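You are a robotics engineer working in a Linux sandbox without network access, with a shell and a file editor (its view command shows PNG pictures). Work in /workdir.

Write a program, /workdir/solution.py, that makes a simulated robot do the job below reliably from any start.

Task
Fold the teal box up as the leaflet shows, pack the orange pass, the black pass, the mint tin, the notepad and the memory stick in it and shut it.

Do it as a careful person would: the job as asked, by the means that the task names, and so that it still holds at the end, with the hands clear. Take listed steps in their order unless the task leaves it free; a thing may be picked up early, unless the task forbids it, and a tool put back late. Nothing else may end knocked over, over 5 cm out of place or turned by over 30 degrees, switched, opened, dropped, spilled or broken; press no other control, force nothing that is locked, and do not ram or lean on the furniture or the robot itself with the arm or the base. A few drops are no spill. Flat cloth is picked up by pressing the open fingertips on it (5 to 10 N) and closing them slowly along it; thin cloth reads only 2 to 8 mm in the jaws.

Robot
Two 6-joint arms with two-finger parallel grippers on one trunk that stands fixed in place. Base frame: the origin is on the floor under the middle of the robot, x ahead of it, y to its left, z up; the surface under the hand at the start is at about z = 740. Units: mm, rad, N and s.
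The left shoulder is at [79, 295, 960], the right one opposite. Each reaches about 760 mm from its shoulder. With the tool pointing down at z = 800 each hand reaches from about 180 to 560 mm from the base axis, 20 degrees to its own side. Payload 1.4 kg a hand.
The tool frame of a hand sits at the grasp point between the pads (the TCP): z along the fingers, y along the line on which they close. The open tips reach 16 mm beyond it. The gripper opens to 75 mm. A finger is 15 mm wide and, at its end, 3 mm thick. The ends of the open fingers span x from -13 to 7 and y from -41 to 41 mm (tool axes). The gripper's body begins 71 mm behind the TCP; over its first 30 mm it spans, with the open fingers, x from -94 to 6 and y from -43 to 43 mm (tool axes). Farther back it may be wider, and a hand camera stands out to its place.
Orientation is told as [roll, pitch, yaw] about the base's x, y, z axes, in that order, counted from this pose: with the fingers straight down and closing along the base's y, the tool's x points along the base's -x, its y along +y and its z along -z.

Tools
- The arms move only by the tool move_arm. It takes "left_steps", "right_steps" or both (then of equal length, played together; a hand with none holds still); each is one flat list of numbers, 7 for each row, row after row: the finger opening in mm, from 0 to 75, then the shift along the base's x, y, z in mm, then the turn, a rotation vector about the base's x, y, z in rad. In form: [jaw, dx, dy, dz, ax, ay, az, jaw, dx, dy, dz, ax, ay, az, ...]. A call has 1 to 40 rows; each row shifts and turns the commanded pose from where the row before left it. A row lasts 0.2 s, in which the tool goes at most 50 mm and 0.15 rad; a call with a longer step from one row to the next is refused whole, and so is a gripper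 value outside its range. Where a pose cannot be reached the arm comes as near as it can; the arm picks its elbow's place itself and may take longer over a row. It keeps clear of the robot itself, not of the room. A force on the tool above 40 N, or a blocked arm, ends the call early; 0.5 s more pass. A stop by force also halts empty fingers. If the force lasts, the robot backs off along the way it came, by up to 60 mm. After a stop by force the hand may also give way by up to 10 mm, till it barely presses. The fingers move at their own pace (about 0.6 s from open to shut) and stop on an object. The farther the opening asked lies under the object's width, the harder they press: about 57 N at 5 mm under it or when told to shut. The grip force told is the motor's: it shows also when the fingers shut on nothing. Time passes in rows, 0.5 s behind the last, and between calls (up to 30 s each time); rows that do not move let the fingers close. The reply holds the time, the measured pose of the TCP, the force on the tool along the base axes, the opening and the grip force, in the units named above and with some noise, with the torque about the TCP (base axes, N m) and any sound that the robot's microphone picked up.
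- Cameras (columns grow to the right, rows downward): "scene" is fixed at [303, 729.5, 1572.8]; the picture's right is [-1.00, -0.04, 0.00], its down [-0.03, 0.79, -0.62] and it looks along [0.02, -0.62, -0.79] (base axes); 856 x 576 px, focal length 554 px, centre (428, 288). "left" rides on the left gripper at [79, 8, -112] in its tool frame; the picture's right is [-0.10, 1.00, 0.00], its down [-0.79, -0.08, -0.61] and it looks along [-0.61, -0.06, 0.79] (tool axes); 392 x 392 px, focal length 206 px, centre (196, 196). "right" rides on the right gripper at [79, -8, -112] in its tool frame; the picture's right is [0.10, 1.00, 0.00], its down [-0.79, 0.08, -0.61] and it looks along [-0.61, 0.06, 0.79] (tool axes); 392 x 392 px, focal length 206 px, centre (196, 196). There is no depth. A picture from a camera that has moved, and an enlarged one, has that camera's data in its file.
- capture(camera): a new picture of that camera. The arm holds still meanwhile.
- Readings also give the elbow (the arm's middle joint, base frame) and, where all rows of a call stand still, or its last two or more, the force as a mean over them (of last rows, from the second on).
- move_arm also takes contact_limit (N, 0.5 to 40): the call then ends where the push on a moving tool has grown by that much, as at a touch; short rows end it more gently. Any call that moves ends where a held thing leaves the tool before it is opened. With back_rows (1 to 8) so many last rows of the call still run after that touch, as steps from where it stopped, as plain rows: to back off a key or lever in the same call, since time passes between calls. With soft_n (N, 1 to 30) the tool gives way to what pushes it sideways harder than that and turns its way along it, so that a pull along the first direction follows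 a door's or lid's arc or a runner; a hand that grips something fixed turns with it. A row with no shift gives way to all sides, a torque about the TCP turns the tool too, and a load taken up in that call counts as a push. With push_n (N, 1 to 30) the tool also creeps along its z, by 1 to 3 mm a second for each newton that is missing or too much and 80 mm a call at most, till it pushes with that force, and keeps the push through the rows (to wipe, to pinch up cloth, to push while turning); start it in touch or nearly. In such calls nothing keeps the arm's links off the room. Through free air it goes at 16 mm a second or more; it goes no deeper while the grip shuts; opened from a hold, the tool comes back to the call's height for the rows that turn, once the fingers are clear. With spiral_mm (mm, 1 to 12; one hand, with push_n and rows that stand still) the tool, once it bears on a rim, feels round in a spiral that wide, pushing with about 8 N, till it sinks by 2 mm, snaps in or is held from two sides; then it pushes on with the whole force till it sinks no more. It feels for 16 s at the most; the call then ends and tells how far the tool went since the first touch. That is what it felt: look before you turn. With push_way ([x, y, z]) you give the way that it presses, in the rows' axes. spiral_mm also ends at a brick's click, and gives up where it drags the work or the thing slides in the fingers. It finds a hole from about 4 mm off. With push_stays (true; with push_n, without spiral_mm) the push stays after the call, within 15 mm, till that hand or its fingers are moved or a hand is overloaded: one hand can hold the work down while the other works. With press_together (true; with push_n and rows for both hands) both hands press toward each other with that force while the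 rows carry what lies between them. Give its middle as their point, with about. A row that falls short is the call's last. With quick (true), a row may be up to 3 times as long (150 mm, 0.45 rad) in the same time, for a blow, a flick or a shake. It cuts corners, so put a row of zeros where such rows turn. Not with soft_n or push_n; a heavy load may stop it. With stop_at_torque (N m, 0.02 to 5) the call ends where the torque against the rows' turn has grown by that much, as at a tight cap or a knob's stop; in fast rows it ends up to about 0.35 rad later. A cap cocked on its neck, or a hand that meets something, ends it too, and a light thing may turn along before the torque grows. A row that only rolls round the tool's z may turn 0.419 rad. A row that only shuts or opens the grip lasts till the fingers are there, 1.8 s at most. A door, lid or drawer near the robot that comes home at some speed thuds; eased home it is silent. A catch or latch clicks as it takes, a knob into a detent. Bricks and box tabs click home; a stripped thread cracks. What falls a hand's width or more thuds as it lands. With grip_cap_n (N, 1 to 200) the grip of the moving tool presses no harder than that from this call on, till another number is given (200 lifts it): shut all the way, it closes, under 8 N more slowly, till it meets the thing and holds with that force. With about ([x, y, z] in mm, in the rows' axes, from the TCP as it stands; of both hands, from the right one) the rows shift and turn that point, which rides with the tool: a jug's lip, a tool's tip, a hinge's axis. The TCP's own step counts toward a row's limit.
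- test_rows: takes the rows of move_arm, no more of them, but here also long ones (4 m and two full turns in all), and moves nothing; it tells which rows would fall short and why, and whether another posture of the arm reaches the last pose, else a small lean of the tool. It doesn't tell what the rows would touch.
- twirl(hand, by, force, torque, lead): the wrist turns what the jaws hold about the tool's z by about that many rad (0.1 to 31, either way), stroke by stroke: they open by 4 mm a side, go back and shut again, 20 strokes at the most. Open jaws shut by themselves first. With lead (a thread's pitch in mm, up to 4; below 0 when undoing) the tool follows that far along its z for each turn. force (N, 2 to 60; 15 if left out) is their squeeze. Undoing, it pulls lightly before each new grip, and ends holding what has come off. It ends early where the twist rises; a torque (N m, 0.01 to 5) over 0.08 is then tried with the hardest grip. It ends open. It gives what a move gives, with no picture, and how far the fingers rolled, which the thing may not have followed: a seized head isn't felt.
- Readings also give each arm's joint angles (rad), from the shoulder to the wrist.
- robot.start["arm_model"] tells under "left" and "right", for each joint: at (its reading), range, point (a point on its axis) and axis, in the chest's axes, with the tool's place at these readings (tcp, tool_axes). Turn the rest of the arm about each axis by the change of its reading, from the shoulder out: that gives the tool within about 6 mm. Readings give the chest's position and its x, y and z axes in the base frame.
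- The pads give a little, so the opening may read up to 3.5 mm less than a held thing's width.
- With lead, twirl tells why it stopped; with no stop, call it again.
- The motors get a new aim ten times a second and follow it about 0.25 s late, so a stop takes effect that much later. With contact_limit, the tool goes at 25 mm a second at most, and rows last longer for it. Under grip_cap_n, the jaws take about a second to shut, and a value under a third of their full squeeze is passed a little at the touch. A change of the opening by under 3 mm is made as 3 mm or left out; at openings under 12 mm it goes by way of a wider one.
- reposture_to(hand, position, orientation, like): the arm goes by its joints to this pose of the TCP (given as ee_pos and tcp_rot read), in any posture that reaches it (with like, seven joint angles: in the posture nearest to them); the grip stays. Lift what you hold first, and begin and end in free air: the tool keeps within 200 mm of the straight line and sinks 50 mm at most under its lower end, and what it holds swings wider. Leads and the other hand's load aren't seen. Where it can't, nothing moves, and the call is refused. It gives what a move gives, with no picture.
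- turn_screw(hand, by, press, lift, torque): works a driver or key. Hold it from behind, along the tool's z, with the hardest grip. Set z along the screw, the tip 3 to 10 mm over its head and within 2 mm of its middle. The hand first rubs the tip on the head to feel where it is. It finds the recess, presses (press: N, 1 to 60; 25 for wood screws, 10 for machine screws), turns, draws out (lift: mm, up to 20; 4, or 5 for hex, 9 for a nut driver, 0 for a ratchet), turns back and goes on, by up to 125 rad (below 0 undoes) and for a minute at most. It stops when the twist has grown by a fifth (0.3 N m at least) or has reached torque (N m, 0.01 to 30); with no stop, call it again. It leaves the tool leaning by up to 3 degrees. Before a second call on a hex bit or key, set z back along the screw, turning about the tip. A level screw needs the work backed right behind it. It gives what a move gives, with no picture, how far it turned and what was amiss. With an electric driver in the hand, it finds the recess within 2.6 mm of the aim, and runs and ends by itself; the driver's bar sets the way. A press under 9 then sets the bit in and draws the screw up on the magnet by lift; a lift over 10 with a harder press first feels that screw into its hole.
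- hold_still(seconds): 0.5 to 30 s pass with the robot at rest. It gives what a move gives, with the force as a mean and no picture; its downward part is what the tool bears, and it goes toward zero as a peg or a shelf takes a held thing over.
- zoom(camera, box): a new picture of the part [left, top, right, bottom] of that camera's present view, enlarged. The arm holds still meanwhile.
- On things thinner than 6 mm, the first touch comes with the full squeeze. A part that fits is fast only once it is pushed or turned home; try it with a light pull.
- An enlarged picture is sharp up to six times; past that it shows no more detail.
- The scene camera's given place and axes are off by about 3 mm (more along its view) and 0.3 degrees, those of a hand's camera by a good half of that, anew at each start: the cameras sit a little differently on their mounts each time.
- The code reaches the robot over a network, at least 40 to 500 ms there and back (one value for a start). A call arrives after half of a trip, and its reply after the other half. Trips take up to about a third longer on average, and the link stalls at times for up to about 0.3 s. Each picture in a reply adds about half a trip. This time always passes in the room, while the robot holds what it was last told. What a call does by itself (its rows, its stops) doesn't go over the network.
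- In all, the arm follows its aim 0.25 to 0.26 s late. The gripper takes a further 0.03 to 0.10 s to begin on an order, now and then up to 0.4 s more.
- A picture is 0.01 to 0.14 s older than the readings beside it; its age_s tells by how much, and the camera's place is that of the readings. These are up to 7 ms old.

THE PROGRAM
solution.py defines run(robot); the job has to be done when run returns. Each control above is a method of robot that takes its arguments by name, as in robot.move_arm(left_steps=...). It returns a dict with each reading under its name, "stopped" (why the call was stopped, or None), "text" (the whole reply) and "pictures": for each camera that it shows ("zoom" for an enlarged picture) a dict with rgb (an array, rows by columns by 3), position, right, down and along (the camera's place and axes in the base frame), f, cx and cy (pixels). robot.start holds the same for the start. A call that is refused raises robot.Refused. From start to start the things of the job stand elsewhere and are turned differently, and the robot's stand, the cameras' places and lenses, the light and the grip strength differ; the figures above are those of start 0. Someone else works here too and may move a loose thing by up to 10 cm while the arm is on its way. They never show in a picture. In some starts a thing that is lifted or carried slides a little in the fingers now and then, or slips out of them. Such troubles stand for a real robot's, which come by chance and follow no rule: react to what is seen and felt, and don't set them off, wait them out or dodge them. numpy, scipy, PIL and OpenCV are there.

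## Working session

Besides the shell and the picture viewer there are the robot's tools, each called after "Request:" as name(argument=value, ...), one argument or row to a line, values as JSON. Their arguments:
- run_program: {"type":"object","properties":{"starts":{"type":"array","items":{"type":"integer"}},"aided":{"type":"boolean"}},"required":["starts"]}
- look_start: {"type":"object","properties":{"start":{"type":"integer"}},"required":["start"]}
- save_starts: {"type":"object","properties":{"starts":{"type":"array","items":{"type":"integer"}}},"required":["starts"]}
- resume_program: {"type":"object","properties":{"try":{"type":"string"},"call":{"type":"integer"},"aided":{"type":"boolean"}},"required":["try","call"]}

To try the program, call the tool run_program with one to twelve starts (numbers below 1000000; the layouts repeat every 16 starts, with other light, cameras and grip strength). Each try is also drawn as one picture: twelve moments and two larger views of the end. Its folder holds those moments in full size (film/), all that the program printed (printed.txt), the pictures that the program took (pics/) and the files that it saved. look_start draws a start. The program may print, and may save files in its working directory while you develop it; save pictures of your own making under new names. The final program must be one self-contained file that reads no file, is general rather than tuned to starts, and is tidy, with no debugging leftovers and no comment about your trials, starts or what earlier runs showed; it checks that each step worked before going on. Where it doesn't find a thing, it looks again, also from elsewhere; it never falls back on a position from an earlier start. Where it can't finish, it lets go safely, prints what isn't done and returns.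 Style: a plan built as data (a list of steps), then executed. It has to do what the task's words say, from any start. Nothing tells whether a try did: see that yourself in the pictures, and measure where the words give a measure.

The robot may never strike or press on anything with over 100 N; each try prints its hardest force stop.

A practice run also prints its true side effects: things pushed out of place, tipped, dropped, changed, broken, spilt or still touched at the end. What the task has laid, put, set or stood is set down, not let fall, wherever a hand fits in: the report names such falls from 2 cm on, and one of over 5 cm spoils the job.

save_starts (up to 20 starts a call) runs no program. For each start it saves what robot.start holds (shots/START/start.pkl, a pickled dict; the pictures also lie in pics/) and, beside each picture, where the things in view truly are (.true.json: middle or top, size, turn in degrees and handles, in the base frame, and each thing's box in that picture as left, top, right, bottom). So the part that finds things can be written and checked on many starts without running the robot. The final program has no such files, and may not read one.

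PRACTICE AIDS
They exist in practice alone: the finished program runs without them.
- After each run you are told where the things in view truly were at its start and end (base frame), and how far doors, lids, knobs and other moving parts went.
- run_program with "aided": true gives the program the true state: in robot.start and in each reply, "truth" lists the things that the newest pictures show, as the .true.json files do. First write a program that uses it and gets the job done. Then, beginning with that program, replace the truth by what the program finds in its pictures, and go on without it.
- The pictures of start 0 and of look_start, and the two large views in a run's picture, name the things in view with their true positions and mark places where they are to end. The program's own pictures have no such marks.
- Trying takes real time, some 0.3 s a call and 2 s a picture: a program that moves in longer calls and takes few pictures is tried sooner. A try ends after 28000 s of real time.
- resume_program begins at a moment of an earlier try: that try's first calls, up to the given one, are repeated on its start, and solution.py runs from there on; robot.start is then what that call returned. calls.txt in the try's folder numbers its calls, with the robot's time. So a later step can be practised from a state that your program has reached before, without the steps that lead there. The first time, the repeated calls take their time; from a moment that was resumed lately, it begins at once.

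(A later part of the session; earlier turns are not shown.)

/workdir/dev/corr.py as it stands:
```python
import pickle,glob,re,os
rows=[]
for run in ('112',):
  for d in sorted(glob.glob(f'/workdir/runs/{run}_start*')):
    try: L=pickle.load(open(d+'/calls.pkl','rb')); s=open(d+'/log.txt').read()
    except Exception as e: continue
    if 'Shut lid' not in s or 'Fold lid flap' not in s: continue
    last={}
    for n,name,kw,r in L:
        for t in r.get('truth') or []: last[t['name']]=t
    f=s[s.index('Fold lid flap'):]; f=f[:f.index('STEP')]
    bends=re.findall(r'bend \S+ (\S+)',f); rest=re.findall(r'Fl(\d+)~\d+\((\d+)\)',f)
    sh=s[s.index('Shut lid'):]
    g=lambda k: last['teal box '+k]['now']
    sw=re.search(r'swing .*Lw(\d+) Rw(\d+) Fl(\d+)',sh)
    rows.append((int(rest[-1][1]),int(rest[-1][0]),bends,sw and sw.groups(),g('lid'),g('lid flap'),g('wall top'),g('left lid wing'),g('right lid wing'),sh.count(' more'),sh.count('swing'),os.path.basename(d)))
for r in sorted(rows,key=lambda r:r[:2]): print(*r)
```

Request:
run_program(
  starts=[369,370,372,384,387,390,392,394,396,397,398,399],
  aided=true,
)

```text
start 369: the program ran to its end; ended at 1524 s after 748 calls; force stops 0; side effects: none; picture: runs/113_start369/film.png
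truly, at the start (base frame, mm): teal box middle [402.0, -4.0, 741.0], turned -7.0 degrees; orange pass middle [357.0, -342.0, 748.0], turned 148.0 degrees; teal box inside top [402.0, -2.0, 743.0], turned -7.0 degrees; black pass middle [553.0, -266.0, 748.0], turned 24.0 degrees; mint tin middle [296.0, 429.0, 749.0], turned -62.0 degrees; notepad middle [418.0, 425.0, 749.0], turned 90.0 degrees; teal box lid middle [432.0, 225.0, 741.0], turned to 0.0 degrees (shut 90.0, open 0.0); teal box left lid wing middle [310.0, 245.0, 741.0], turned to 0.0 degrees (shut 90.0, open 0.0); teal box lid flap middle [446.0, 333.0, 741.0], turned to 0.0 degrees (shut 90.0, open 0.0); teal box back wall middle [417.0, 113.0, 741.0], turned to -0.0 degrees (shut 90.0, open 0.0); teal box left back ear middle [285.0, 130.0, 741.0], turned to 0.0 degrees (shut 90.0, open 0.0); green lanyard head middle [300.0, -689.0, 795.0], turned -90.0 degrees; teal box right lid wing middle [554.0, 213.0, 741.0], turned to 0.0 degrees (shut 90.0, open 0.0); teal box right back ear middle [549.0, 96.0, 741.0], turned to 0.0 degrees (shut 90.0, open 0.0); teal box left side middle [270.0, 13.0, 741.0], turned to 0.0 degrees (shut 90.0, open 0.0); long lanyard rest middle [291.0, -765.0, 765.0], turned -90.0 degrees
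truly, at the end (base frame, mm): teal box middle [371.0, -68.0, 741.0], turned -11.0 degrees; green lanyard head middle [300.0, -689.0, 795.0], turned -90.0 degrees; teal box wall top middle [354.0, -155.0, 795.0], turned to 90.1 degrees (shut 90.0, open 0.0); long lanyard rest middle [291.0, -765.0, 765.0], turned -90.0 degrees; teal box front wall middle [354.0, -158.0, 768.0], turned to 89.5 degrees (shut 90.0, open 0.0); teal box inner wall middle [355.0, -151.0, 768.0], turned to 89.1 degrees (shut 90.0, open 0.0); teal box lid flap middle [356.0, -147.0, 769.0], turned to 86.7 degrees (shut 90.0, open 0.0)
truly, parts that move: teal box lid turns from 90 (shut) to 0 (open) degrees: 0 at the start, -1.6 to 93.7 on the way, 93.1 at the end; teal box left lid wing turns from 90 (shut) to 0 (open) degrees: 0 at the start, 0 to 148.2 on the way, 88.2 at the end; teal box lid flap turns from 90 (shut) to 0 (open) degrees: 0 at the start, 0 to 137.4 on the way, 86.7 at the end; teal box back wall turns from 90 (shut) to 0 (open) degrees: -0 at the start, -0 to 38.8 on the way, 38.7 at the end; teal box left back ear turns from 90 (shut) to 0 (open) degrees: 0 at the start, -49.1 to 156.7 on the way, 92.3 at the end; teal box right lid wing turns from 90 (shut) to 0 (open) degrees: 0 at the start, 0 to 157.5 on the way, 93.8 at the end; teal box right back ear turns from 90 (shut) to 0 (open) degrees: 0 at the start, -76.4 to 168.4 on the way, 100.3 at the end; teal box left side turns from 90 (shut) to 0 (open) degrees: 0 at the start, 0 to 152.1 on the way, 90.4 at the end

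start 370: the program ran to its end; ended at 1506 s after 674 calls; force stops 0; side effects: none; picture: runs/113_start370/film.png
truly, at the start (base frame, mm): teal box middle [419.0, -103.0, 741.0], turned -3.0 degrees; orange pass middle [321.0, -409.0, 748.0], turned 29.0 degrees; teal box inside top [419.0, -102.0, 743.0], turned -3.0 degrees; black pass middle [567.0, -400.0, 748.0], turned 39.0 degrees; mint tin middle [531.0, 318.0, 749.0], turned 171.0 degrees; notepad middle [352.0, 313.0, 749.0], turned 52.0 degrees; memory stick middle [613.0, 414.0, 749.0], turned 155.0 degrees; teal box left side middle [286.0, -97.0, 741.0], turned to 0.0 degrees (shut 90.0, open 0.0); teal box left front ear middle [280.0, -214.0, 741.0], turned to -0.0 degrees (shut 90.0, open 0.0); teal box front wall middle [413.0, -222.0, 741.0], turned to -0.0 degrees (shut 90.0, open 0.0); teal box left back ear middle [292.0, 21.0, 741.0], turned to 0.0 degrees (shut 90.0, open 0.0); teal box wall top middle [411.0, -251.0, 741.0], turned to -0.0 degrees (shut 90.0, open 0.0); teal box inner wall middle [410.0, -281.0, 741.0], turned to -0.0 degrees (shut 90.0, open 0.0); teal box back wall middle [425.0, 15.0, 741.0], turned to -0.0 degrees (shut 90.0, open 0.0); teal box right side middle [552.0, -110.0, 741.0], turned to 0.0 degrees (shut 90.0, open 0.0); teal box right front ear middle [545.0, -228.0, 741.0], turned to -0.0 degrees (shut 90.0, open 0.0)
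truly, at the end (base frame, mm): teal box middle [368.0, -68.0, 741.0], turned 2.0 degrees; teal box left front ear middle [294.0, -159.0, 768.0], turned to 89.6 degrees (shut 90.0, open 0.0); teal box wall top middle [371.0, -157.0, 794.0], turned to 90.8 degrees (shut 90.0, open 0.0); green lanyard head middle [350.0, -789.0, 795.0], turned -90.0 degrees; teal box front wall middle [371.0, -160.0, 768.0], turned to 89.5 degrees (shut 90.0, open 0.0); teal box inner wall middle [371.0, -153.0, 768.0], turned to 88.4 degrees (shut 90.0, open 0.0); teal box lid flap middle [371.0, -148.0, 772.0], turned to 87.3 degrees (shut 90.0, open 0.0)
truly, parts that move: teal box left side turns from 90 (shut) to 0 (open) degrees: 0 at the start, 0 to 160.4 on the way, 90.5 at the end; teal box left front ear turns from 90 (shut) to 0 (open) degrees: -0 at the start, -76.7 to 143.1 on the way, 89.6 at the end; teal box front wall turns from 90 (shut) to 0 (open) degrees: -0 at the start, -0.1 to 90.5 on the way, 89.5 at the end; teal box left back ear turns from 90 (shut) to 0 (open) degrees: 0 at the start, -76.6 to 158.9 on the way, 93.3 at the end; teal box wall top turns from 90 (shut) to 0 (open) degrees: -0 at the start, -0 to 100 on the way, 90.8 at the end; teal box inner wall turns from 90 (shut) to 0 (open) degrees: -0 at the start, -0 to 110.3 on the way, 88.4 at the end; teal box back wall turns from 90 (shut) to 0 (open) degrees: -0 at the start, -0.1 to 38.9 on the way, 38.9 at the end; teal box right side turns from 90 (shut) to 0 (open) degrees: 0 at the start, 0 to 159.8 on the way, 90 at the end

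start 372: the program ran to its end; ended at 1692 s after 816 calls; force stops 0; side effects: none; picture: runs/113_start372/film.png
truly, at the start (base frame, mm): teal box middle [522.0, -85.0, 741.0], turned 32.0 degrees; orange pass middle [418.0, -334.0, 748.0], turned 51.0 degrees; teal box inside top [521.0, -84.0, 743.0], turned 32.0 degrees; black pass middle [631.0, -383.0, 748.0], turned 0.0 degrees; mint tin middle [536.0, 287.0, 749.0], turned -44.0 degrees; notepad middle [651.0, 494.0, 749.0], turned -43.0 degrees; memory stick middle [446.0, 491.0, 749.0], turned 15.0 degrees; green lanyard head middle [450.0, -739.0, 795.0], turned -90.0 degrees; teal box left front ear middle [470.0, -255.0, 741.0], turned to -0.0 degrees (shut 90.0, open 0.0); long lanyard rest middle [441.0, -815.0, 765.0], turned -90.0 degrees; teal box left side middle [408.0, -155.0, 741.0], turned to 0.0 degrees (shut 90.0, open 0.0); teal box lid flap middle [344.0, 204.0, 741.0], turned to 0.0 degrees (shut 90.0, open 0.0); teal box inner wall middle [615.0, -236.0, 741.0], turned to -0.0 degrees (shut 90.0, open 0.0); teal box wall top middle [599.0, -211.0, 741.0], turned to -0.0 degrees (shut 90.0, open 0.0); teal box front wall middle [584.0, -186.0, 741.0], turned to -0.0 degrees (shut 90.0, open 0.0)
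truly, at the end (base frame, mm): green lanyard head middle [450.0, -739.0, 795.0], turned -90.0 degrees; pass sleeve middle [350.0, -811.0, 784.0], turned -90.0 degrees; teal box wall top middle [473.0, -145.0, 795.0], turned to 90.1 degrees (shut 90.0, open 0.0); teal box front wall middle [472.0, -148.0, 768.0], turned to 89.5 degrees (shut 90.0, open 0.0)
truly, parts that move: teal box left front ear turns from 90 (shut) to 0 (open) degrees: -0 at the start, -76.7 to 142.5 on the way, 89.6 at the end; teal box left side turns from 90 (shut) to 0 (open) degrees: 0 at the start, 0 to 160.4 on the way, 90.5 at the end; teal box lid flap turns from 90 (shut) to 0 (open) degrees: 0 at the start, 0 to 134.3 on the way, 86.9 at the end; teal box inner wall turns from 90 (shut) to 0 (open) degrees: -0 at the start, -0 to 107.2 on the way, 89.1 at the end; teal box wall top turns from 90 (shut) to 0 (open) degrees: -0 at the start, -0 to 98.2 on the way, 90.1 at the end; teal box front wall turns from 90 (shut) to 0 (open) degrees: -0 at the start, -0.1 to 90.6 on the way, 89.5 at the end; teal box right lid wing turns from 90 (shut) to 0 (open) degrees: 0 at the start, -0.1 to 156.4 on the way, 93.1 at the end; teal box lid turns from 90 (shut) to 0 (open) degrees: -0 at the start, -1.6 to 93.4 on the way, 93 at the end

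start 384: the program ran to its end; ended at 1546 s after 754 calls; force stops 0; side effects: none; picture: runs/113_start384/film.png
truly, at the start (base frame, mm): teal box middle [365.0, -128.0, 741.0], turned -2.0 degrees; orange pass middle [271.0, -389.0, 748.0], turned -129.0 degrees; teal box inside top [365.0, -126.0, 743.0], turned -2.0 degrees; black pass middle [449.0, -418.0, 748.0], turned 164.0 degrees; mint tin middle [298.0, 353.0, 749.0], turned -4.0 degrees; notepad middle [403.0, 476.0, 749.0], turned -64.0 degrees; memory stick middle [384.0, 349.0, 749.0], turned 103.0 degrees; teal box left lid wing middle [252.0, 112.0, 741.0], turned to 0.0 degrees (shut 90.0, open 0.0); teal box lid middle [374.0, 104.0, 741.0], turned to 0.0 degrees (shut 90.0, open 0.0); teal box left side middle [232.0, -122.0, 741.0], turned to 0.0 degrees (shut 90.0, open 0.0); teal box lid flap middle [379.0, 212.0, 741.0], turned to 0.0 degrees (shut 90.0, open 0.0); teal box back wall middle [370.0, -9.0, 741.0], turned to -0.0 degrees (shut 90.0, open 0.0); teal box left back ear middle [237.0, -5.0, 741.0], turned to 0.0 degrees (shut 90.0, open 0.0); teal box front wall middle [360.0, -246.0, 741.0], turned to -0.0 degrees (shut 90.0, open 0.0); teal box left front ear middle [227.0, -239.0, 741.0], turned to -0.0 degrees (shut 90.0, open 0.0); teal box wall top middle [358.0, -276.0, 741.0], turned to -0.0 degrees (shut 90.0, open 0.0)
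truly, at the end (base frame, mm): green lanyard head middle [300.0, -789.0, 795.0], turned -90.0 degrees; teal box wall top middle [362.0, -152.0, 794.0], turned to 90.7 degrees (shut 90.0, open 0.0); teal box front wall middle [362.0, -155.0, 768.0], turned to 89.5 degrees (shut 90.0, open 0.0); teal box inner wall middle [362.0, -148.0, 768.0], turned to 88.6 degrees (shut 90.0, open 0.0); teal box lid flap middle [362.0, -144.0, 770.0], turned to 87.1 degrees (shut 90.0, open 0.0); pass sleeve middle [200.0, -861.0, 784.0], turned -90.0 degrees
truly, parts that move: teal box left lid wing turns from 90 (shut) to 0 (open) degrees: 0 at the start, 0 to 159 on the way, 89.8 at the end; teal box lid turns from 90 (shut) to 0 (open) degrees: 0 at the start, -1.8 to 93.7 on the way, 92.7 at the end; teal box left side turns from 90 (shut) to 0 (open) degrees: 0 at the start, 0 to 159.4 on the way, 90.5 at the end; teal box lid flap turns from 90 (shut) to 0 (open) degrees: 0 at the start, 0 to 133.8 on the way, 87.1 at the end; teal box back wall turns from 90 (shut) to 0 (open) degrees: -0 at the start, -0.1 to 88.5 on the way, 88 at the end; teal box left back ear turns from 90 (shut) to 0 (open) degrees: 0 at the start, -73.5 to 157.1 on the way, 92.9 at the end; teal box front wall turns from 90 (shut) to 0 (open) degrees: -0 at the start, -0.1 to 90.6 on the way, 89.5 at the end; teal box left front ear turns from 90 (shut) to 0 (open) degrees: -0 at the start, -73.5 to 139.8 on the way, 89.6 at the end

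start 387: the program ran to its end; ended at 1586 s after 784 calls; force stops 0; side effects: none; picture: runs/113_start387/film.png
truly, at the start (base frame, mm): teal box middle [374.0, -178.0, 741.0], turned 15.0 degrees; orange pass middle [288.0, -488.0, 748.0], turned 118.0 degrees; teal box inside top [374.0, -176.0, 743.0], turned 15.0 degrees; black pass middle [593.0, -508.0, 748.0], turned 126.0 degrees; mint tin middle [272.0, 257.0, 749.0], turned 60.0 degrees; notepad middle [374.0, 344.0, 749.0], turned 155.0 degrees; memory stick middle [613.0, 230.0, 749.0], turned 9.0 degrees; teal box left side middle [245.0, -211.0, 741.0], turned to 0.0 degrees (shut 90.0, open 0.0); teal box front wall middle [404.0, -292.0, 741.0], turned to -0.0 degrees (shut 90.0, open 0.0); teal box left front ear middle [275.0, -325.0, 741.0], turned to -0.0 degrees (shut 90.0, open 0.0); teal box wall top middle [412.0, -321.0, 741.0], turned to -0.0 degrees (shut 90.0, open 0.0); teal box back wall middle [344.0, -63.0, 741.0], turned to -0.0 degrees (shut 90.0, open 0.0); teal box inner wall middle [419.0, -349.0, 741.0], turned to -0.0 degrees (shut 90.0, open 0.0); teal box left back ear middle [216.0, -98.0, 741.0], turned to 0.0 degrees (shut 90.0, open 0.0); teal box right side middle [503.0, -144.0, 741.0], turned to 0.0 degrees (shut 90.0, open 0.0); teal box right front ear middle [533.0, -257.0, 741.0], turned to -0.0 degrees (shut 90.0, open 0.0)
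truly, at the end (base frame, mm): teal box middle [385.0, -71.0, 741.0], turned 0.0 degrees; teal box wall top middle [384.0, -160.0, 795.0], turned to 90.5 degrees (shut 90.0, open 0.0); teal box front wall middle [384.0, -163.0, 768.0], turned to 89.5 degrees (shut 90.0, open 0.0); teal box inner wall middle [384.0, -156.0, 768.0], turned to 88.8 degrees (shut 90.0, open 0.0); teal box lid flap middle [384.0, -152.0, 768.0], turned to 86.8 degrees (shut 90.0, open 0.0)
truly, parts that move: teal box left side turns from 90 (shut) to 0 (open) degrees: 0 at the start, 0 to 159.8 on the way, 90.5 at the end; teal box front wall turns from 90 (shut) to 0 (open) degrees: -0 at the start, -0.1 to 90.5 on the way, 89.5 at the end; teal box left front ear turns from 90 (shut) to 0 (open) degrees: -0 at the start, -71.6 to 137.9 on the way, 89.6 at the end; teal box wall top turns from 90 (shut) to 0 (open) degrees: -0 at the start, -0 to 97.1 on the way, 90.5 at the end; teal box back wall turns from 90 (shut) to 0 (open) degrees: -0 at the start, -0.1 to 88.8 on the way, 88.8 at the end; teal box inner wall turns from 90 (shut) to 0 (open) degrees: -0 at the start, -0.1 to 110.5 on the way, 88.8 at the end; teal box left back ear turns from 90 (shut) to 0 (open) degrees: 0 at the start, -74.8 to 156.8 on the way, 93.1 at the end; teal box right side turns from 90 (shut) to 0 (open) degrees: 0 at the start, 0 to 160 on the way, 90.5 at the end

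start 390: the program ran to its end; ended at 1838 s after 761 calls; force stops 0; side effects: none; picture: runs/113_start390/film.png
truly, at the start (base frame, mm): teal box middle [509.0, 59.0, 741.0], turned 13.0 degrees; orange pass middle [446.0, -266.0, 748.0], turned 48.0 degrees; teal box inside top [508.0, 60.0, 743.0], turned 13.0 degrees; black pass middle [682.0, -235.0, 748.0], turned -95.0 degrees; mint tin middle [541.0, 587.0, 749.0], turned -12.0 degrees; notepad middle [449.0, 536.0, 749.0], turned -7.0 degrees; memory stick middle [704.0, 374.0, 749.0], turned 113.0 degrees; teal box left lid wing middle [336.0, 259.0, 741.0], turned to 0.0 degrees (shut 90.0, open 0.0); teal box lid middle [456.0, 284.0, 741.0], turned to 0.0 degrees (shut 90.0, open 0.0); teal box lid flap middle [431.0, 389.0, 741.0], turned to 0.0 degrees (shut 90.0, open 0.0); green lanyard head middle [450.0, -689.0, 795.0], turned -90.0 degrees; teal box left back ear middle [352.0, 143.0, 741.0], turned to 0.0 degrees (shut 90.0, open 0.0); teal box back wall middle [482.0, 174.0, 741.0], turned to -0.0 degrees (shut 90.0, open 0.0); teal box right lid wing middle [575.0, 315.0, 741.0], turned to 0.0 degrees (shut 90.0, open 0.0); pass sleeve middle [350.0, -761.0, 784.0], turned -90.0 degrees; teal box left side middle [379.0, 28.0, 741.0], turned to 0.0 degrees (shut 90.0, open 0.0)
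truly, at the end (base frame, mm): teal box middle [389.0, -13.0, 741.0], turned -21.0 degrees; orange pass middle [334.0, -8.0, 753.0], turned -22.0 degrees; teal box inside top [389.0, -11.0, 743.0], turned -21.0 degrees; black pass middle [434.0, -53.0, 751.0], turned 160.0 degrees; mint tin middle [372.0, 50.0, 755.0], turned 159.0 degrees; notepad middle [443.0, 25.0, 752.0], turned 159.0 degrees; memory stick middle [727.0, 422.0, 749.0], turned 113.0 degrees; teal box lid flap middle [483.0, 236.0, 896.0], turned to 75.8 degrees (shut 90.0, open 0.0); teal box lid middle [461.0, 178.0, 824.0], turned to -0.4 degrees (shut 90.0, open 0.0); teal box right lid wing middle [553.0, 133.0, 843.0], turned to 91.2 degrees (shut 90.0, open 0.0); teal box left lid wing middle [363.0, 205.0, 843.0], turned to 91.2 degrees (shut 90.0, open 0.0); green lanyard head middle [450.0, -689.0, 795.0], turned -90.0 degrees; pass sleeve middle [350.0, -761.0, 784.0], turned -90.0 degrees; teal box back wall middle [429.0, 93.0, 757.0], turned to 36.5 degrees (shut 90.0, open 0.0); welcome box leaflet middle [826.0, 63.0, 873.0], turned -86.0 degrees; teal box right back ear middle [491.0, 39.0, 768.0], turned to 97.8 degrees (shut 90.0, open 0.0)
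truly, parts that move: teal box left lid wing turns from 90 (shut) to 0 (open) degrees: 0 at the start, 0 to 164.4 on the way, 91.2 at the end; teal box lid turns from 90 (shut) to 0 (open) degrees: 0 at the start, -1.6 to 9.8 on the way, -0.4 at the end; teal box lid flap turns from 90 (shut) to 0 (open) degrees: 0 at the start, 0 to 128.4 on the way, 75.8 at the end; teal box left back ear turns from 90 (shut) to 0 (open) degrees: 0 at the start, -76.8 to 156 on the way, 92.3 at the end; teal box back wall turns from 90 (shut) to 0 (open) degrees: -0 at the start, -0.1 to 37.7 on the way, 36.5 at the end; teal box right lid wing turns from 90 (shut) to 0 (open) degrees: 0 at the start, 0 to 153.2 on the way, 91.2 at the end; teal box left side turns from 90 (shut) to 0 (open) degrees: 0 at the start, 0 to 160.4 on the way, 90.5 at the end; teal box left front ear turns from 90 (shut) to 0 (open) degrees: -0 at the start, -76.8 to 139.4 on the way, 89.6 at the end
EXC

start 392: the program ran to its end; ended at 1673 s after 674 calls; force stops 0; side effects: none; picture: runs/113_start392/film.png
truly, at the start (base frame, mm): teal box middle [386.0, -141.0, 741.0], turned -8.0 degrees; orange pass middle [384.0, -517.0, 748.0], turned -167.0 degrees; teal box inside top [386.0, -140.0, 743.0], turned -8.0 degrees; black pass middle [596.0, -453.0, 748.0], turned 81.0 degrees; mint tin middle [267.0, 304.0, 749.0], turned 138.0 degrees; notepad middle [480.0, 345.0, 749.0], turned -95.0 degrees; memory stick middle [617.0, 251.0, 749.0], turned -170.0 degrees; teal box left side middle [254.0, -122.0, 741.0], turned to 0.0 degrees (shut 90.0, open 0.0); teal box left front ear middle [237.0, -239.0, 741.0], turned to -0.0 degrees (shut 90.0, open 0.0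); teal box front wall middle [369.0, -258.0, 741.0], turned to -0.0 degrees (shut 90.0, open 0.0); teal box wall top middle [364.0, -288.0, 741.0], turned to -0.0 degrees (shut 90.0, open 0.0); teal box left back ear middle [271.0, -6.0, 741.0], turned to 0.0 degrees (shut 90.0, open 0.0); teal box inner wall middle [360.0, -317.0, 741.0], turned to -0.0 degrees (shut 90.0, open 0.0); teal box back wall middle [402.0, -24.0, 741.0], turned to -0.0 degrees (shut 90.0, open 0.0); teal box right side middle [517.0, -160.0, 741.0], turned to 0.0 degrees (shut 90.0, open 0.0); teal box right front ear middle [500.0, -277.0, 741.0], turned to -0.0 degrees (shut 90.0, open 0.0)
truly, at the end (base frame, mm): teal box middle [385.0, -86.0, 741.0], turned 0.0 degrees; teal box wall top middle [385.0, -175.0, 794.0], turned to 90.9 degrees (shut 90.0, open 0.0); teal box front wall middle [385.0, -178.0, 768.0], turned to 89.5 degrees (shut 90.0, open 0.0); teal box lid flap middle [385.0, -167.0, 776.0], turned to 88.4 degrees (shut 90.0, open 0.0); teal box inner wall middle [385.0, -171.0, 768.0], turned to 88.3 degrees (shut 90.0, open 0.0); teal box left lid wing middle [283.0, -83.0, 775.0], turned to 91.1 degrees (shut 90.0, open 0.0); teal box left side middle [279.0, -86.0, 768.0], turned to 90.6 degrees (shut 90.0, open 0.0)
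truly, parts that move: teal box left side turns from 90 (shut) to 0 (open) degrees: 0 at the start, 0 to 160.3 on the way, 90.6 at the end; teal box left front ear turns from 90 (shut) to 0 (open) degrees: -0 at the start, -73.8 to 140.4 on the way, 89.6 at the end; teal box front wall turns from 90 (shut) to 0 (open) degrees: -0 at the start, -0.1 to 90.5 on the way, 89.5 at the end; teal box wall top turns from 90 (shut) to 0 (open) degrees: -0 at the start, -0 to 98.3 on the way, 90.9 at the end; teal box left back ear turns from 90 (shut) to 0 (open) degrees: 0 at the start, -76.5 to 154.6 on the way, 91.5 at the end; teal box inner wall turns from 90 (shut) to 0 (open) degrees: -0 at the start, -0.7 to 110.2 on the way, 88.3 at the end; teal box back wall turns from 90 (shut) to 0 (open) degrees: -0 at the start, -0.1 to 87.7 on the way, 87.7 at the end; teal box right side turns from 90 (shut) to 0 (open) degrees: 0 at the start, 0 to 160.4 on the way, 90.6 at the end

start 394: the program ran to its end; ended at 1844 s after 838 calls; force stops 1, the hardest at 40 N; side effects: none; picture: runs/113_start394/film.png
truly, at the start (base frame, mm): teal box middle [425.0, 141.0, 741.0], turned 143.0 degrees; orange pass middle [414.0, -241.0, 748.0], turned -172.0 degrees; teal box inside top [424.0, 139.0, 743.0], turned 143.0 degrees; black pass middle [616.0, -221.0, 748.0], turned -101.0 degrees; mint tin middle [332.0, 510.0, 749.0], turned -69.0 degrees; notepad middle [540.0, 431.0, 749.0], turned -12.0 degrees; memory stick middle [427.0, 521.0, 749.0], turned 106.0 degrees; teal box right front ear middle [391.0, 315.0, 741.0], turned to 0.0 degrees (shut 90.0, open 0.0); teal box right side middle [319.0, 222.0, 741.0], turned to 0.0 degrees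 (shut 90.0, open 0.0); teal box front wall middle [497.0, 235.0, 741.0], turned to -0.0 degrees (shut 90.0, open 0.0); teal box wall top middle [515.0, 259.0, 741.0], turned to -0.0 degrees (shut 90.0, open 0.0); teal box inner wall middle [533.0, 282.0, 741.0], turned to -0.0 degrees (shut 90.0, open 0.0); teal box right back ear middle [248.0, 128.0, 741.0], turned to 0.0 degrees (shut 90.0, open 0.0); teal box back wall middle [354.0, 47.0, 741.0], turned to -0.0 degrees (shut 90.0, open 0.0); teal box lid flap middle [219.0, -129.0, 741.0], turned to 0.0 degrees (shut 90.0, open 0.0); teal box left lid wing middle [381.0, -120.0, 741.0], turned to 0.0 degrees (shut 90.0, open 0.0)
truly, at the end (base frame, mm): teal box inside top [377.0, 92.0, 743.0], turned 179.0 degrees; green lanyard head middle [350.0, -689.0, 795.0], turned -90.0 degrees; pass sleeve middle [250.0, -761.0, 784.0], turned -90.0 degrees; teal box wall top middle [378.0, 182.0, 795.0], turned to 90.1 degrees (shut 90.0, open 0.0); teal box front wall middle [378.0, 186.0, 768.0], turned to 89.5 degrees (shut 90.0, open 0.0); long lanyard rest middle [341.0, -765.0, 765.0], turned -90.0 degrees; teal box inner wall middle [378.0, 179.0, 768.0], turned to 89.1 degrees (shut 90.0, open 0.0); teal box lid flap middle [378.0, 174.0, 766.0], turned to 85.4 degrees (shut 90.0, open 0.0); teal box right side middle [271.0, 95.0, 768.0], turned to 90.8 degrees (shut 90.0, open 0.0); teal box right lid wing middle [275.0, 91.0, 770.0], turned to 90.7 degrees (shut 90.0, open 0.0)
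truly, parts that move: teal box right front ear turns from 90 (shut) to 0 (open) degrees: 0 at the start, -73.5 to 136.5 on the way, 89.6 at the end; teal box right side turns from 90 (shut) to 0 (open) degrees: 0 at the start, 0 to 159.7 on the way, 90.8 at the end; teal box front wall turns from 90 (shut) to 0 (open) degrees: -0 at the start, -0.1 to 90.5 on the way, 89.5 at the end; teal box wall top turns from 90 (shut) to 0 (open) degrees: -0 at the start, -0 to 104.3 on the way, 90.1 at the end; teal box inner wall turns from 90 (shut) to 0 (open) degrees: -0 at the start, -2.9 to 108.9 on the way, 89.1 at the end; teal box right back ear turns from 90 (shut) to 0 (open) degrees: 0 at the start, -74.7 to 152.8 on the way, 89.6 at the end; teal box back wall turns from 90 (shut) to 0 (open) degrees: -0 at the start, -0.1 to 87.8 on the way, 87.8 at the end; teal box lid flap turns from 90 (shut) to 0 (open) degrees: 0 at the start, 0 to 128.5 on the way, 85.4 at the end

start 396: the program ran to its end; ended at 1547 s after 807 calls; force stops 0; side effects: none; picture: runs/113_start396/film.png
truly, at the start (base frame, mm): teal box middle [425.0, -112.0, 741.0], turned -9.0 degrees; orange pass middle [271.0, -417.0, 748.0], turned 86.0 degrees; teal box inside top [425.0, -110.0, 743.0], turned -9.0 degrees; black pass middle [406.0, -477.0, 748.0], turned 1.0 degrees; mint tin middle [298.0, 270.0, 749.0], turned -152.0 degrees; notepad middle [304.0, 451.0, 749.0], turned 174.0 degrees; memory stick middle [446.0, 350.0, 749.0], turned 137.0 degrees; teal box left lid wing middle [339.0, 139.0, 741.0], turned to 0.0 degrees (shut 90.0, open 0.0); teal box left back ear middle [311.0, 24.0, 741.0], turned to 0.0 degrees (shut 90.0, open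 0.0); teal box left side middle [293.0, -92.0, 741.0], turned to 0.0 degrees (shut 90.0, open 0.0); teal box left front ear middle [275.0, -208.0, 741.0], turned to -0.0 degrees (shut 90.0, open 0.0); teal box lid middle [460.0, 117.0, 741.0], turned to 0.0 degrees (shut 90.0, open 0.0); teal box back wall middle [443.0, 5.0, 741.0], turned to -0.0 degrees (shut 90.0, open 0.0); teal box front wall middle [407.0, -229.0, 741.0], turned to -0.0 degrees (shut 90.0, open 0.0); teal box wall top middle [402.0, -258.0, 741.0], turned to -0.0 degrees (shut 90.0, open 0.0); teal box lid flap middle [476.0, 224.0, 741.0], turned to 0.0 degrees (shut 90.0, open 0.0)
truly, at the end (base frame, mm): green lanyard head middle [300.0, -789.0, 795.0], turned -90.0 degrees; teal box wall top middle [348.0, -151.0, 795.0], turned to 90.2 degrees (shut 90.0, open 0.0); teal box front wall middle [348.0, -154.0, 768.0], turned to 89.5 degrees (shut 90.0, open 0.0); teal box inner wall middle [349.0, -147.0, 768.0], turned to 89.0 degrees (shut 90.0, open 0.0); teal box lid flap middle [349.0, -143.0, 769.0], turned to 86.8 degrees (shut 90.0, open 0.0)
truly, parts that move: teal box left lid wing turns from 90 (shut) to 0 (open) degrees: 0 at the start, 0 to 152.9 on the way, 90.2 at the end; teal box left back ear turns from 90 (shut) to 0 (open) degrees: 0 at the start, -75.5 to 158.5 on the way, 94 at the end; teal box left side turns from 90 (shut) to 0 (open) degrees: 0 at the start, 0 to 160 on the way, 90.5 at the end; teal box left front ear turns from 90 (shut) to 0 (open) degrees: -0 at the start, -75.6 to 138.8 on the way, 89.6 at the end; teal box lid turns from 90 (shut) to 0 (open) degrees: 0 at the start, -1.7 to 93.1 on the way, 93.1 at the end; teal box back wall turns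 from 90 (shut) to 0 (open) degrees: -0 at the start, -0.1 to 89.1 on the way, 89.1 at the end; teal box front wall turns from 90 (shut) to 0 (open) degrees: -0 at the start, -0.1 to 90.6 on the way, 89.5 at the end; teal box wall top turns from 90 (shut) to 0 (open) degrees: -0 at the start, -0 to 97.7 on the way, 90.2 at the end

start 397: the program ran to its end; ended at 1448 s after 732 calls; force stops 0; side effects: none; picture: runs/113_start397/film.png
truly, at the start (base frame, mm): teal box middle [382.0, -137.0, 741.0], turned 31.0 degrees; orange pass middle [371.0, -456.0, 748.0], turned -34.0 degrees; teal box inside top [381.0, -136.0, 743.0], turned 31.0 degrees; black pass middle [572.0, -341.0, 748.0], turned 129.0 degrees; mint tin middle [492.0, 338.0, 749.0], turned -11.0 degrees; notepad middle [458.0, 226.0, 749.0], turned -91.0 degrees; memory stick middle [537.0, 448.0, 749.0], turned -5.0 degrees; teal box left side middle [268.0, -205.0, 741.0], turned to 0.0 degrees (shut 90.0, open 0.0); teal box left back ear middle [208.0, -104.0, 741.0], turned to 0.0 degrees (shut 90.0, open 0.0); teal box back wall middle [322.0, -35.0, 741.0], turned to -0.0 degrees (shut 90.0, open 0.0); teal box left front ear middle [328.0, -306.0, 741.0], turned to -0.0 degrees (shut 90.0, open 0.0); teal box front wall middle [443.0, -239.0, 741.0], turned to -0.0 degrees (shut 90.0, open 0.0); teal box wall top middle [458.0, -264.0, 741.0], turned to -0.0 degrees (shut 90.0, open 0.0); teal box left lid wing middle [157.0, 2.0, 741.0], turned to 0.0 degrees (shut 90.0, open 0.0); teal box lid middle [264.0, 62.0, 741.0], turned to -0.0 degrees (shut 90.0, open 0.0); teal box right side middle [497.0, -69.0, 741.0], turned to 0.0 degrees (shut 90.0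, open 0.0)
truly, at the end (base frame, mm): teal box middle [385.0, -70.0, 741.0], turned 1.0 degrees; green lanyard head middle [300.0, -789.0, 795.0], turned -90.0 degrees; teal box wall top middle [386.0, -158.0, 795.0], turned to 90.3 degrees (shut 90.0, open 0.0); teal box front wall middle [386.0, -162.0, 768.0], turned to 89.5 degrees (shut 90.0, open 0.0); teal box inner wall middle [386.0, -155.0, 768.0], turned to 88.9 degrees (shut 90.0, open 0.0); teal box lid flap middle [386.0, -150.0, 767.0], turned to 86.2 degrees (shut 90.0, open 0.0)
truly, parts that move: teal box left side turns from 90 (shut) to 0 (open) degrees: 0 at the start, 0 to 159.7 on the way, 90.5 at the end; teal box left back ear turns from 90 (shut) to 0 (open) degrees: 0 at the start, -74.5 to 152.3 on the way, 90.3 at the end; teal box back wall turns from 90 (shut) to 0 (open) degrees: -0 at the start, -0.1 to 87.4 on the way, 87.4 at the end; teal box left front ear turns from 90 (shut) to 0 (open) degrees: -0 at the start, -73.4 to 141.9 on the way, 89.6 at the end; teal box front wall turns from 90 (shut) to 0 (open) degrees: -0 at the start, -0.1 to 90.5 on the way, 89.5 at the end; teal box wall top turns from 90 (shut) to 0 (open) degrees: -0 at the start, -0 to 98.3 on the way, 90.3 at the end; teal box left lid wing turns from 90 (shut) to 0 (open) degrees: 0 at the start, 0 to 160.1 on the way, 91.1 at the end; teal box lid turns from 90 (shut) to 0 (open) degrees: -0 at the start, -1.8 to 93.6 on the way, 93.6 at the end

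start 398: the program ran to its end; ended at 1616 s after 831 calls; force stops 0; side effects: none; picture: runs/113_start398/film.png
truly, at the start (base frame, mm): teal box middle [454.0, 42.0, 741.0], turned -10.0 degrees; orange pass middle [347.0, -234.0, 748.0], turned 11.0 degrees; teal box inside top [454.0, 44.0, 743.0], turned -10.0 degrees; black pass middle [705.0, -250.0, 748.0], turned 34.0 degrees; mint tin middle [535.0, 450.0, 749.0], turned -5.0 degrees; notepad middle [545.0, 578.0, 749.0], turned 167.0 degrees; memory stick middle [340.0, 483.0, 749.0], turned -162.0 degrees; teal box left front ear middle [303.0, -51.0, 741.0], turned to -0.0 degrees (shut 90.0, open 0.0); teal box left side middle [323.0, 65.0, 741.0], turned to 0.0 degrees (shut 90.0, open 0.0); teal box front wall middle [434.0, -74.0, 741.0], turned to -0.0 degrees (shut 90.0, open 0.0); teal box wall top middle [428.0, -104.0, 741.0], turned to -0.0 degrees (shut 90.0, open 0.0); teal box inner wall middle [423.0, -133.0, 741.0], turned to -0.0 degrees (shut 90.0, open 0.0); teal box left back ear middle [343.0, 181.0, 741.0], turned to 0.0 degrees (shut 90.0, open 0.0); teal box back wall middle [474.0, 159.0, 741.0], turned to -0.0 degrees (shut 90.0, open 0.0); teal box right front ear middle [565.0, -96.0, 741.0], turned to -0.0 degrees (shut 90.0, open 0.0); teal box left lid wing middle [374.0, 295.0, 741.0], turned to 0.0 degrees (shut 90.0, open 0.0)
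truly, at the end (base frame, mm): green lanyard head middle [350.0, -689.0, 795.0], turned -90.0 degrees; pass sleeve middle [250.0, -761.0, 784.0], turned -90.0 degrees; long lanyard rest middle [341.0, -765.0, 765.0], turned -90.0 degrees; teal box back wall middle [429.0, 122.0, 768.0], turned to 87.8 degrees (shut 90.0, open 0.0)
truly, parts that move: teal box left front ear turns from 90 (shut) to 0 (open) degrees: -0 at the start, -76.2 to 140.7 on the way, 89.6 at the end; teal box left side turns from 90 (shut) to 0 (open) degrees: 0 at the start, 0 to 160.2 on the way, 90.7 at the end; teal box front wall turns from 90 (shut) to 0 (open) degrees: -0 at the start, -0.1 to 90.6 on the way, 89.5 at the end; teal box wall top turns from 90 (shut) to 0 (open) degrees: -0 at the start, -0 to 98.3 on the way, 90.1 at the end; teal box inner wall turns from 90 (shut) to 0 (open) degrees: -0 at the start, -3.8 to 110.4 on the way, 89.1 at the end; teal box left back ear turns from 90 (shut) to 0 (open) degrees: 0 at the start, -72.4 to 161.2 on the way, 92.3 at the end; teal box back wall turns from 90 (shut) to 0 (open) degrees: -0 at the start, -0.1 to 89.8 on the way, 87.8 at the end; teal box right front ear turns from 90 (shut) to 0 (open) degrees: -0 at the start, -77.5 to 141.6 on the way, 89.6 at the end

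start 399: the program ran to its end; ended at 1576 s after 710 calls; force stops 0; side effects: none; picture: runs/113_start399/film.png
truly, at the start (base frame, mm): teal box middle [404.0, -71.0, 741.0], turned -7.0 degrees; orange pass middle [318.0, -452.0, 748.0], turned -157.0 degrees; teal box inside top [404.0, -69.0, 743.0], turned -7.0 degrees; black pass middle [483.0, -365.0, 748.0], turned -114.0 degrees; mint tin middle [320.0, 340.0, 749.0], turned 106.0 degrees; notepad middle [356.0, 465.0, 749.0], turned 93.0 degrees; memory stick middle [400.0, 377.0, 749.0], turned -58.0 degrees; teal box left lid wing middle [312.0, 178.0, 741.0], turned to 0.0 degrees (shut 90.0, open 0.0); teal box left back ear middle [287.0, 63.0, 741.0], turned to 0.0 degrees (shut 90.0, open 0.0); teal box lid middle [433.0, 159.0, 741.0], turned to 0.0 degrees (shut 90.0, open 0.0); teal box back wall middle [419.0, 47.0, 741.0], turned to -0.0 degrees (shut 90.0, open 0.0); teal box lid flap middle [448.0, 266.0, 741.0], turned to 0.0 degrees (shut 90.0, open 0.0); teal box left side middle [271.0, -53.0, 741.0], turned to 0.0 degrees (shut 90.0, open 0.0); teal box inner wall middle [381.0, -247.0, 741.0], turned to -0.0 degrees (shut 90.0, open 0.0); teal box right lid wing middle [556.0, 146.0, 741.0], turned to 0.0 degrees (shut 90.0, open 0.0); teal box wall top middle [384.0, -218.0, 741.0], turned to -0.0 degrees (shut 90.0, open 0.0)
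truly, at the end (base frame, mm): teal box middle [381.0, -46.0, 741.0], turned 1.0 degrees; green lanyard head middle [300.0, -789.0, 795.0], turned -90.0 degrees; teal box left front ear middle [305.0, -135.0, 768.0], turned to 89.6 degrees (shut 90.0, open 0.0); teal box wall top middle [382.0, -134.0, 795.0], turned to 90.5 degrees (shut 90.0, open 0.0); teal box front wall middle [382.0, -138.0, 768.0], turned to 89.5 degrees (shut 90.0, open 0.0); teal box inner wall middle [381.0, -130.0, 768.0], turned to 88.7 degrees (shut 90.0, open 0.0); teal box lid flap middle [381.0, -126.0, 766.0], turned to 85.5 degrees (shut 90.0, open 0.0)
truly, parts that move: teal box left lid wing turns from 90 (shut) to 0 (open) degrees: 0 at the start, 0 to 156.3 on the way, 91 at the end; teal box left back ear turns from 90 (shut) to 0 (open) degrees: 0 at the start, -75.5 to 150.8 on the way, 90 at the end; teal box lid turns from 90 (shut) to 0 (open) degrees: 0 at the start, -1.7 to 94.4 on the way, 94.3 at the end; teal box back wall turns from 90 (shut) to 0 (open) degrees: -0 at the start, -0 to 38.9 on the way, 38.7 at the end; teal box lid flap turns from 90 (shut) to 0 (open) degrees: 0 at the start, 0 to 132.7 on the way, 85.5 at the end; teal box left side turns from 90 (shut) to 0 (open) degrees: 0 at the start, 0 to 160 on the way, 90.5 at the end; teal box inner wall turns from 90 (shut) to 0 (open) degrees: -0 at the start, -1.1 to 110.7 on the way, 88.7 at the end; teal box right lid wing turns from 90 (shut) to 0 (open) degrees: 0 at the start, 0 to 158.2 on the way, 94.1 at the end
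```

```bash
cd /workdir/dev; python3 tk.py 113; python3 corr.py | head -0; L=../runs/113_start390/log.txt; sed -n '/survey edge/,/STEP 5/p' $L | cut -c1-200; echo ...; sed -n '/STEP 31/,$p' $L | cut -c1-200 | head -70
```

```text
  3   7   8  11  29 |  63  66  72  76  83 |  76 110 |   1  -0 | 1.0 0 1 113_start394
  5   2   5  10  24 |  64  66  72  77  83 |  79 115 |   4   5 | 1.0 0 1 113_start387
  6  12  17  18  26 |  63  67  74  78  82 |  78 115 |  -1  -2 | 2.0 0 1 113_start399
  7   5   9  15  22 |  64  66  73  78  82 |  82 113 |   3   2 | 1.0 0 1 113_start369
  7  13  19  21  32 |  65  69  76  80  85 |  77 108 |   4   3 | 3.0 0 1 113_start397
  8  20  23  17   7 |  64  70  76  77  75 |  79  94 |   1  -3 | 8.0 1 1 113_start372
  8  13  22  23  33 |  64  68  76  80  84 |  80 110 |   1  -0 | 3.0 0 1 113_start396
  9  15  19  20  31 |  65  69  76  80  85 |  79 115 |   3   1 | 2.0 0 1 113_start370
  9  11  19  25  34 |  64  67  75  80  84 |  79 110 |  -0  -1 | 3.0 0 1 113_start384
  9   7   9   8  17 |  64  65  72  75  79 |  82 114 |   1  -2 | 0.0 0 1 113_start398
 15  29  30  32  40 |  66  73  79  83  86 |  80 102 |   0  -2 | 8.0 0 1 113_start392
[58] survey edge 353 lea[747.  28.   9.] ora[ 452. -266.   48.] bla[ 688. -235.  -96.] min[546. 585. 171.] not[454. 535. 174.] mem[707. 372. -69.]
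[58] STEP 0 Fetch orange pass t 99 cpu 7
[58] STEP 1 Fetch black pass t 99 cpu 7
[59]   spot bla r 0.89 689,-235,-96 e3,0 z748
[59]  drag black pass (90, 40, 0)
[64]   spot bla r 0.94 622,-276,-96 e1,1 z748
[66]   spot bla r 0.93 622,-276,-96 e1,1 z748
[66]  drag black pass (0, 30, 0)
[70]   spot bla r 0.93 586,-203,-94 e2,1 z748
[70] STEP 2 Fetch mint tin t 130 cpu 8
[72]   spot min l 0.88 546,586,-11 e1,-1 z749
[72]  carry mint tin left 47 lean 36.0 [395. 645.   4.]
[75]   spot min l 0.89 545,586,169 e0,-1 z749
[77]   grip 46.6 [2. 2. 3.]
[83]   spot min l 0.92 401,645,-176 e4,-4 z749
[85]   spot min l 0.9 399,647,-174 e2,-2 z749
[85] STEP 3 Fetch notepad t 165 cpu 9
[85] STEP 4 Fetch memory stick t 165 cpu 9
[87]   spot mem l 0.92 734,420,-62 e0,-1 z749
[87]  drag memory stick (90, 50, 0)
[91]   spot mem l 0.91 736,419,-63 e1,-3 z749
[93]   spot mem l 0.91 734,419,-65 e-1,-2 z749
[93]  drag memory stick (90, 50, 0)
[97]   spot mem l 0.91 735,419,-66 e1,-2 z749
[99]   spot mem l 0.91 733,421,-66 e-1,-1 z749
[99]  drag memory stick (90, 50, 0)
[103]   spot mem l 0.92 734,421,-66 e0,-2 z749
[105]   spot mem l 0.92 733,421,-67 e-1,-2 z749
[105]  drag memory stick (90, 50, 0)
[109]   spot mem l 0.92 735,420,-66 e1,-2 z749
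[111]   spot mem l 0.92 733,421,-66 e0,-2 z749
[111]  drag memory stick (90, 50, 0)
[115]   spot mem l 0.92 734,420,-63 e0,-3 z749
[115] STEP 5 Fold right side t 249 cpu 12
...
[729] STEP 31 Pack memory stick t 1719 cpu 67
[731]   spot mem l 0.93 735,419,-67 e1,-5 z749
[731]  drag memory stick (90, 50, 0)
[735]   spot mem l 0.91 734,421,-67 e0,-3 z749
[735]  drag memory stick (90, 50, 0)
[739]   spot mem l 0.91 733,421,-69 e0,-2 z749
[739]  drag memory stick (90, 50, 0)
[743]   spot mem l 0.91 731,422,-69 e0,-1 z749
[743]  drag memory stick (90, 50, 0)
[747]   spot mem l 0.92 733,422,-67 e1,-1 z749
[747]  drag memory stick (90, 50, 0)
[751]   spot mem l 0.92 732,423,-66 e0,0 z749
[751]  drag memory stick (90, 50, 0)
[755]   spot mem l 0.91 732,420,-67 e1,-2 z749
[755]  drag memory stick (90, 50, 0)
[759]   spot mem l 0.92 731,420,-63 e0,-2 z749
[759]  drag memory stick (90, 50, 0)
  File "solution.py", line 2430, in run
    main(robot)
    ~~~~^^^^^^^
  File "solution.py", line 2482, in main
    execute(job,plan)
    ~~~~~~~^^^^^^^^^^
  File "solution.py", line 2367, in execute
    raise Trouble(f"the {step.name} doesn't stay as it should")
solmod.Trouble: the memory stick doesn't stay as it should
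[761] END cpu 71 clock 1837.5Exception ignored on flushing sys.stdout:
BrokenPipeError: [Errno 32] Broken pipe
```

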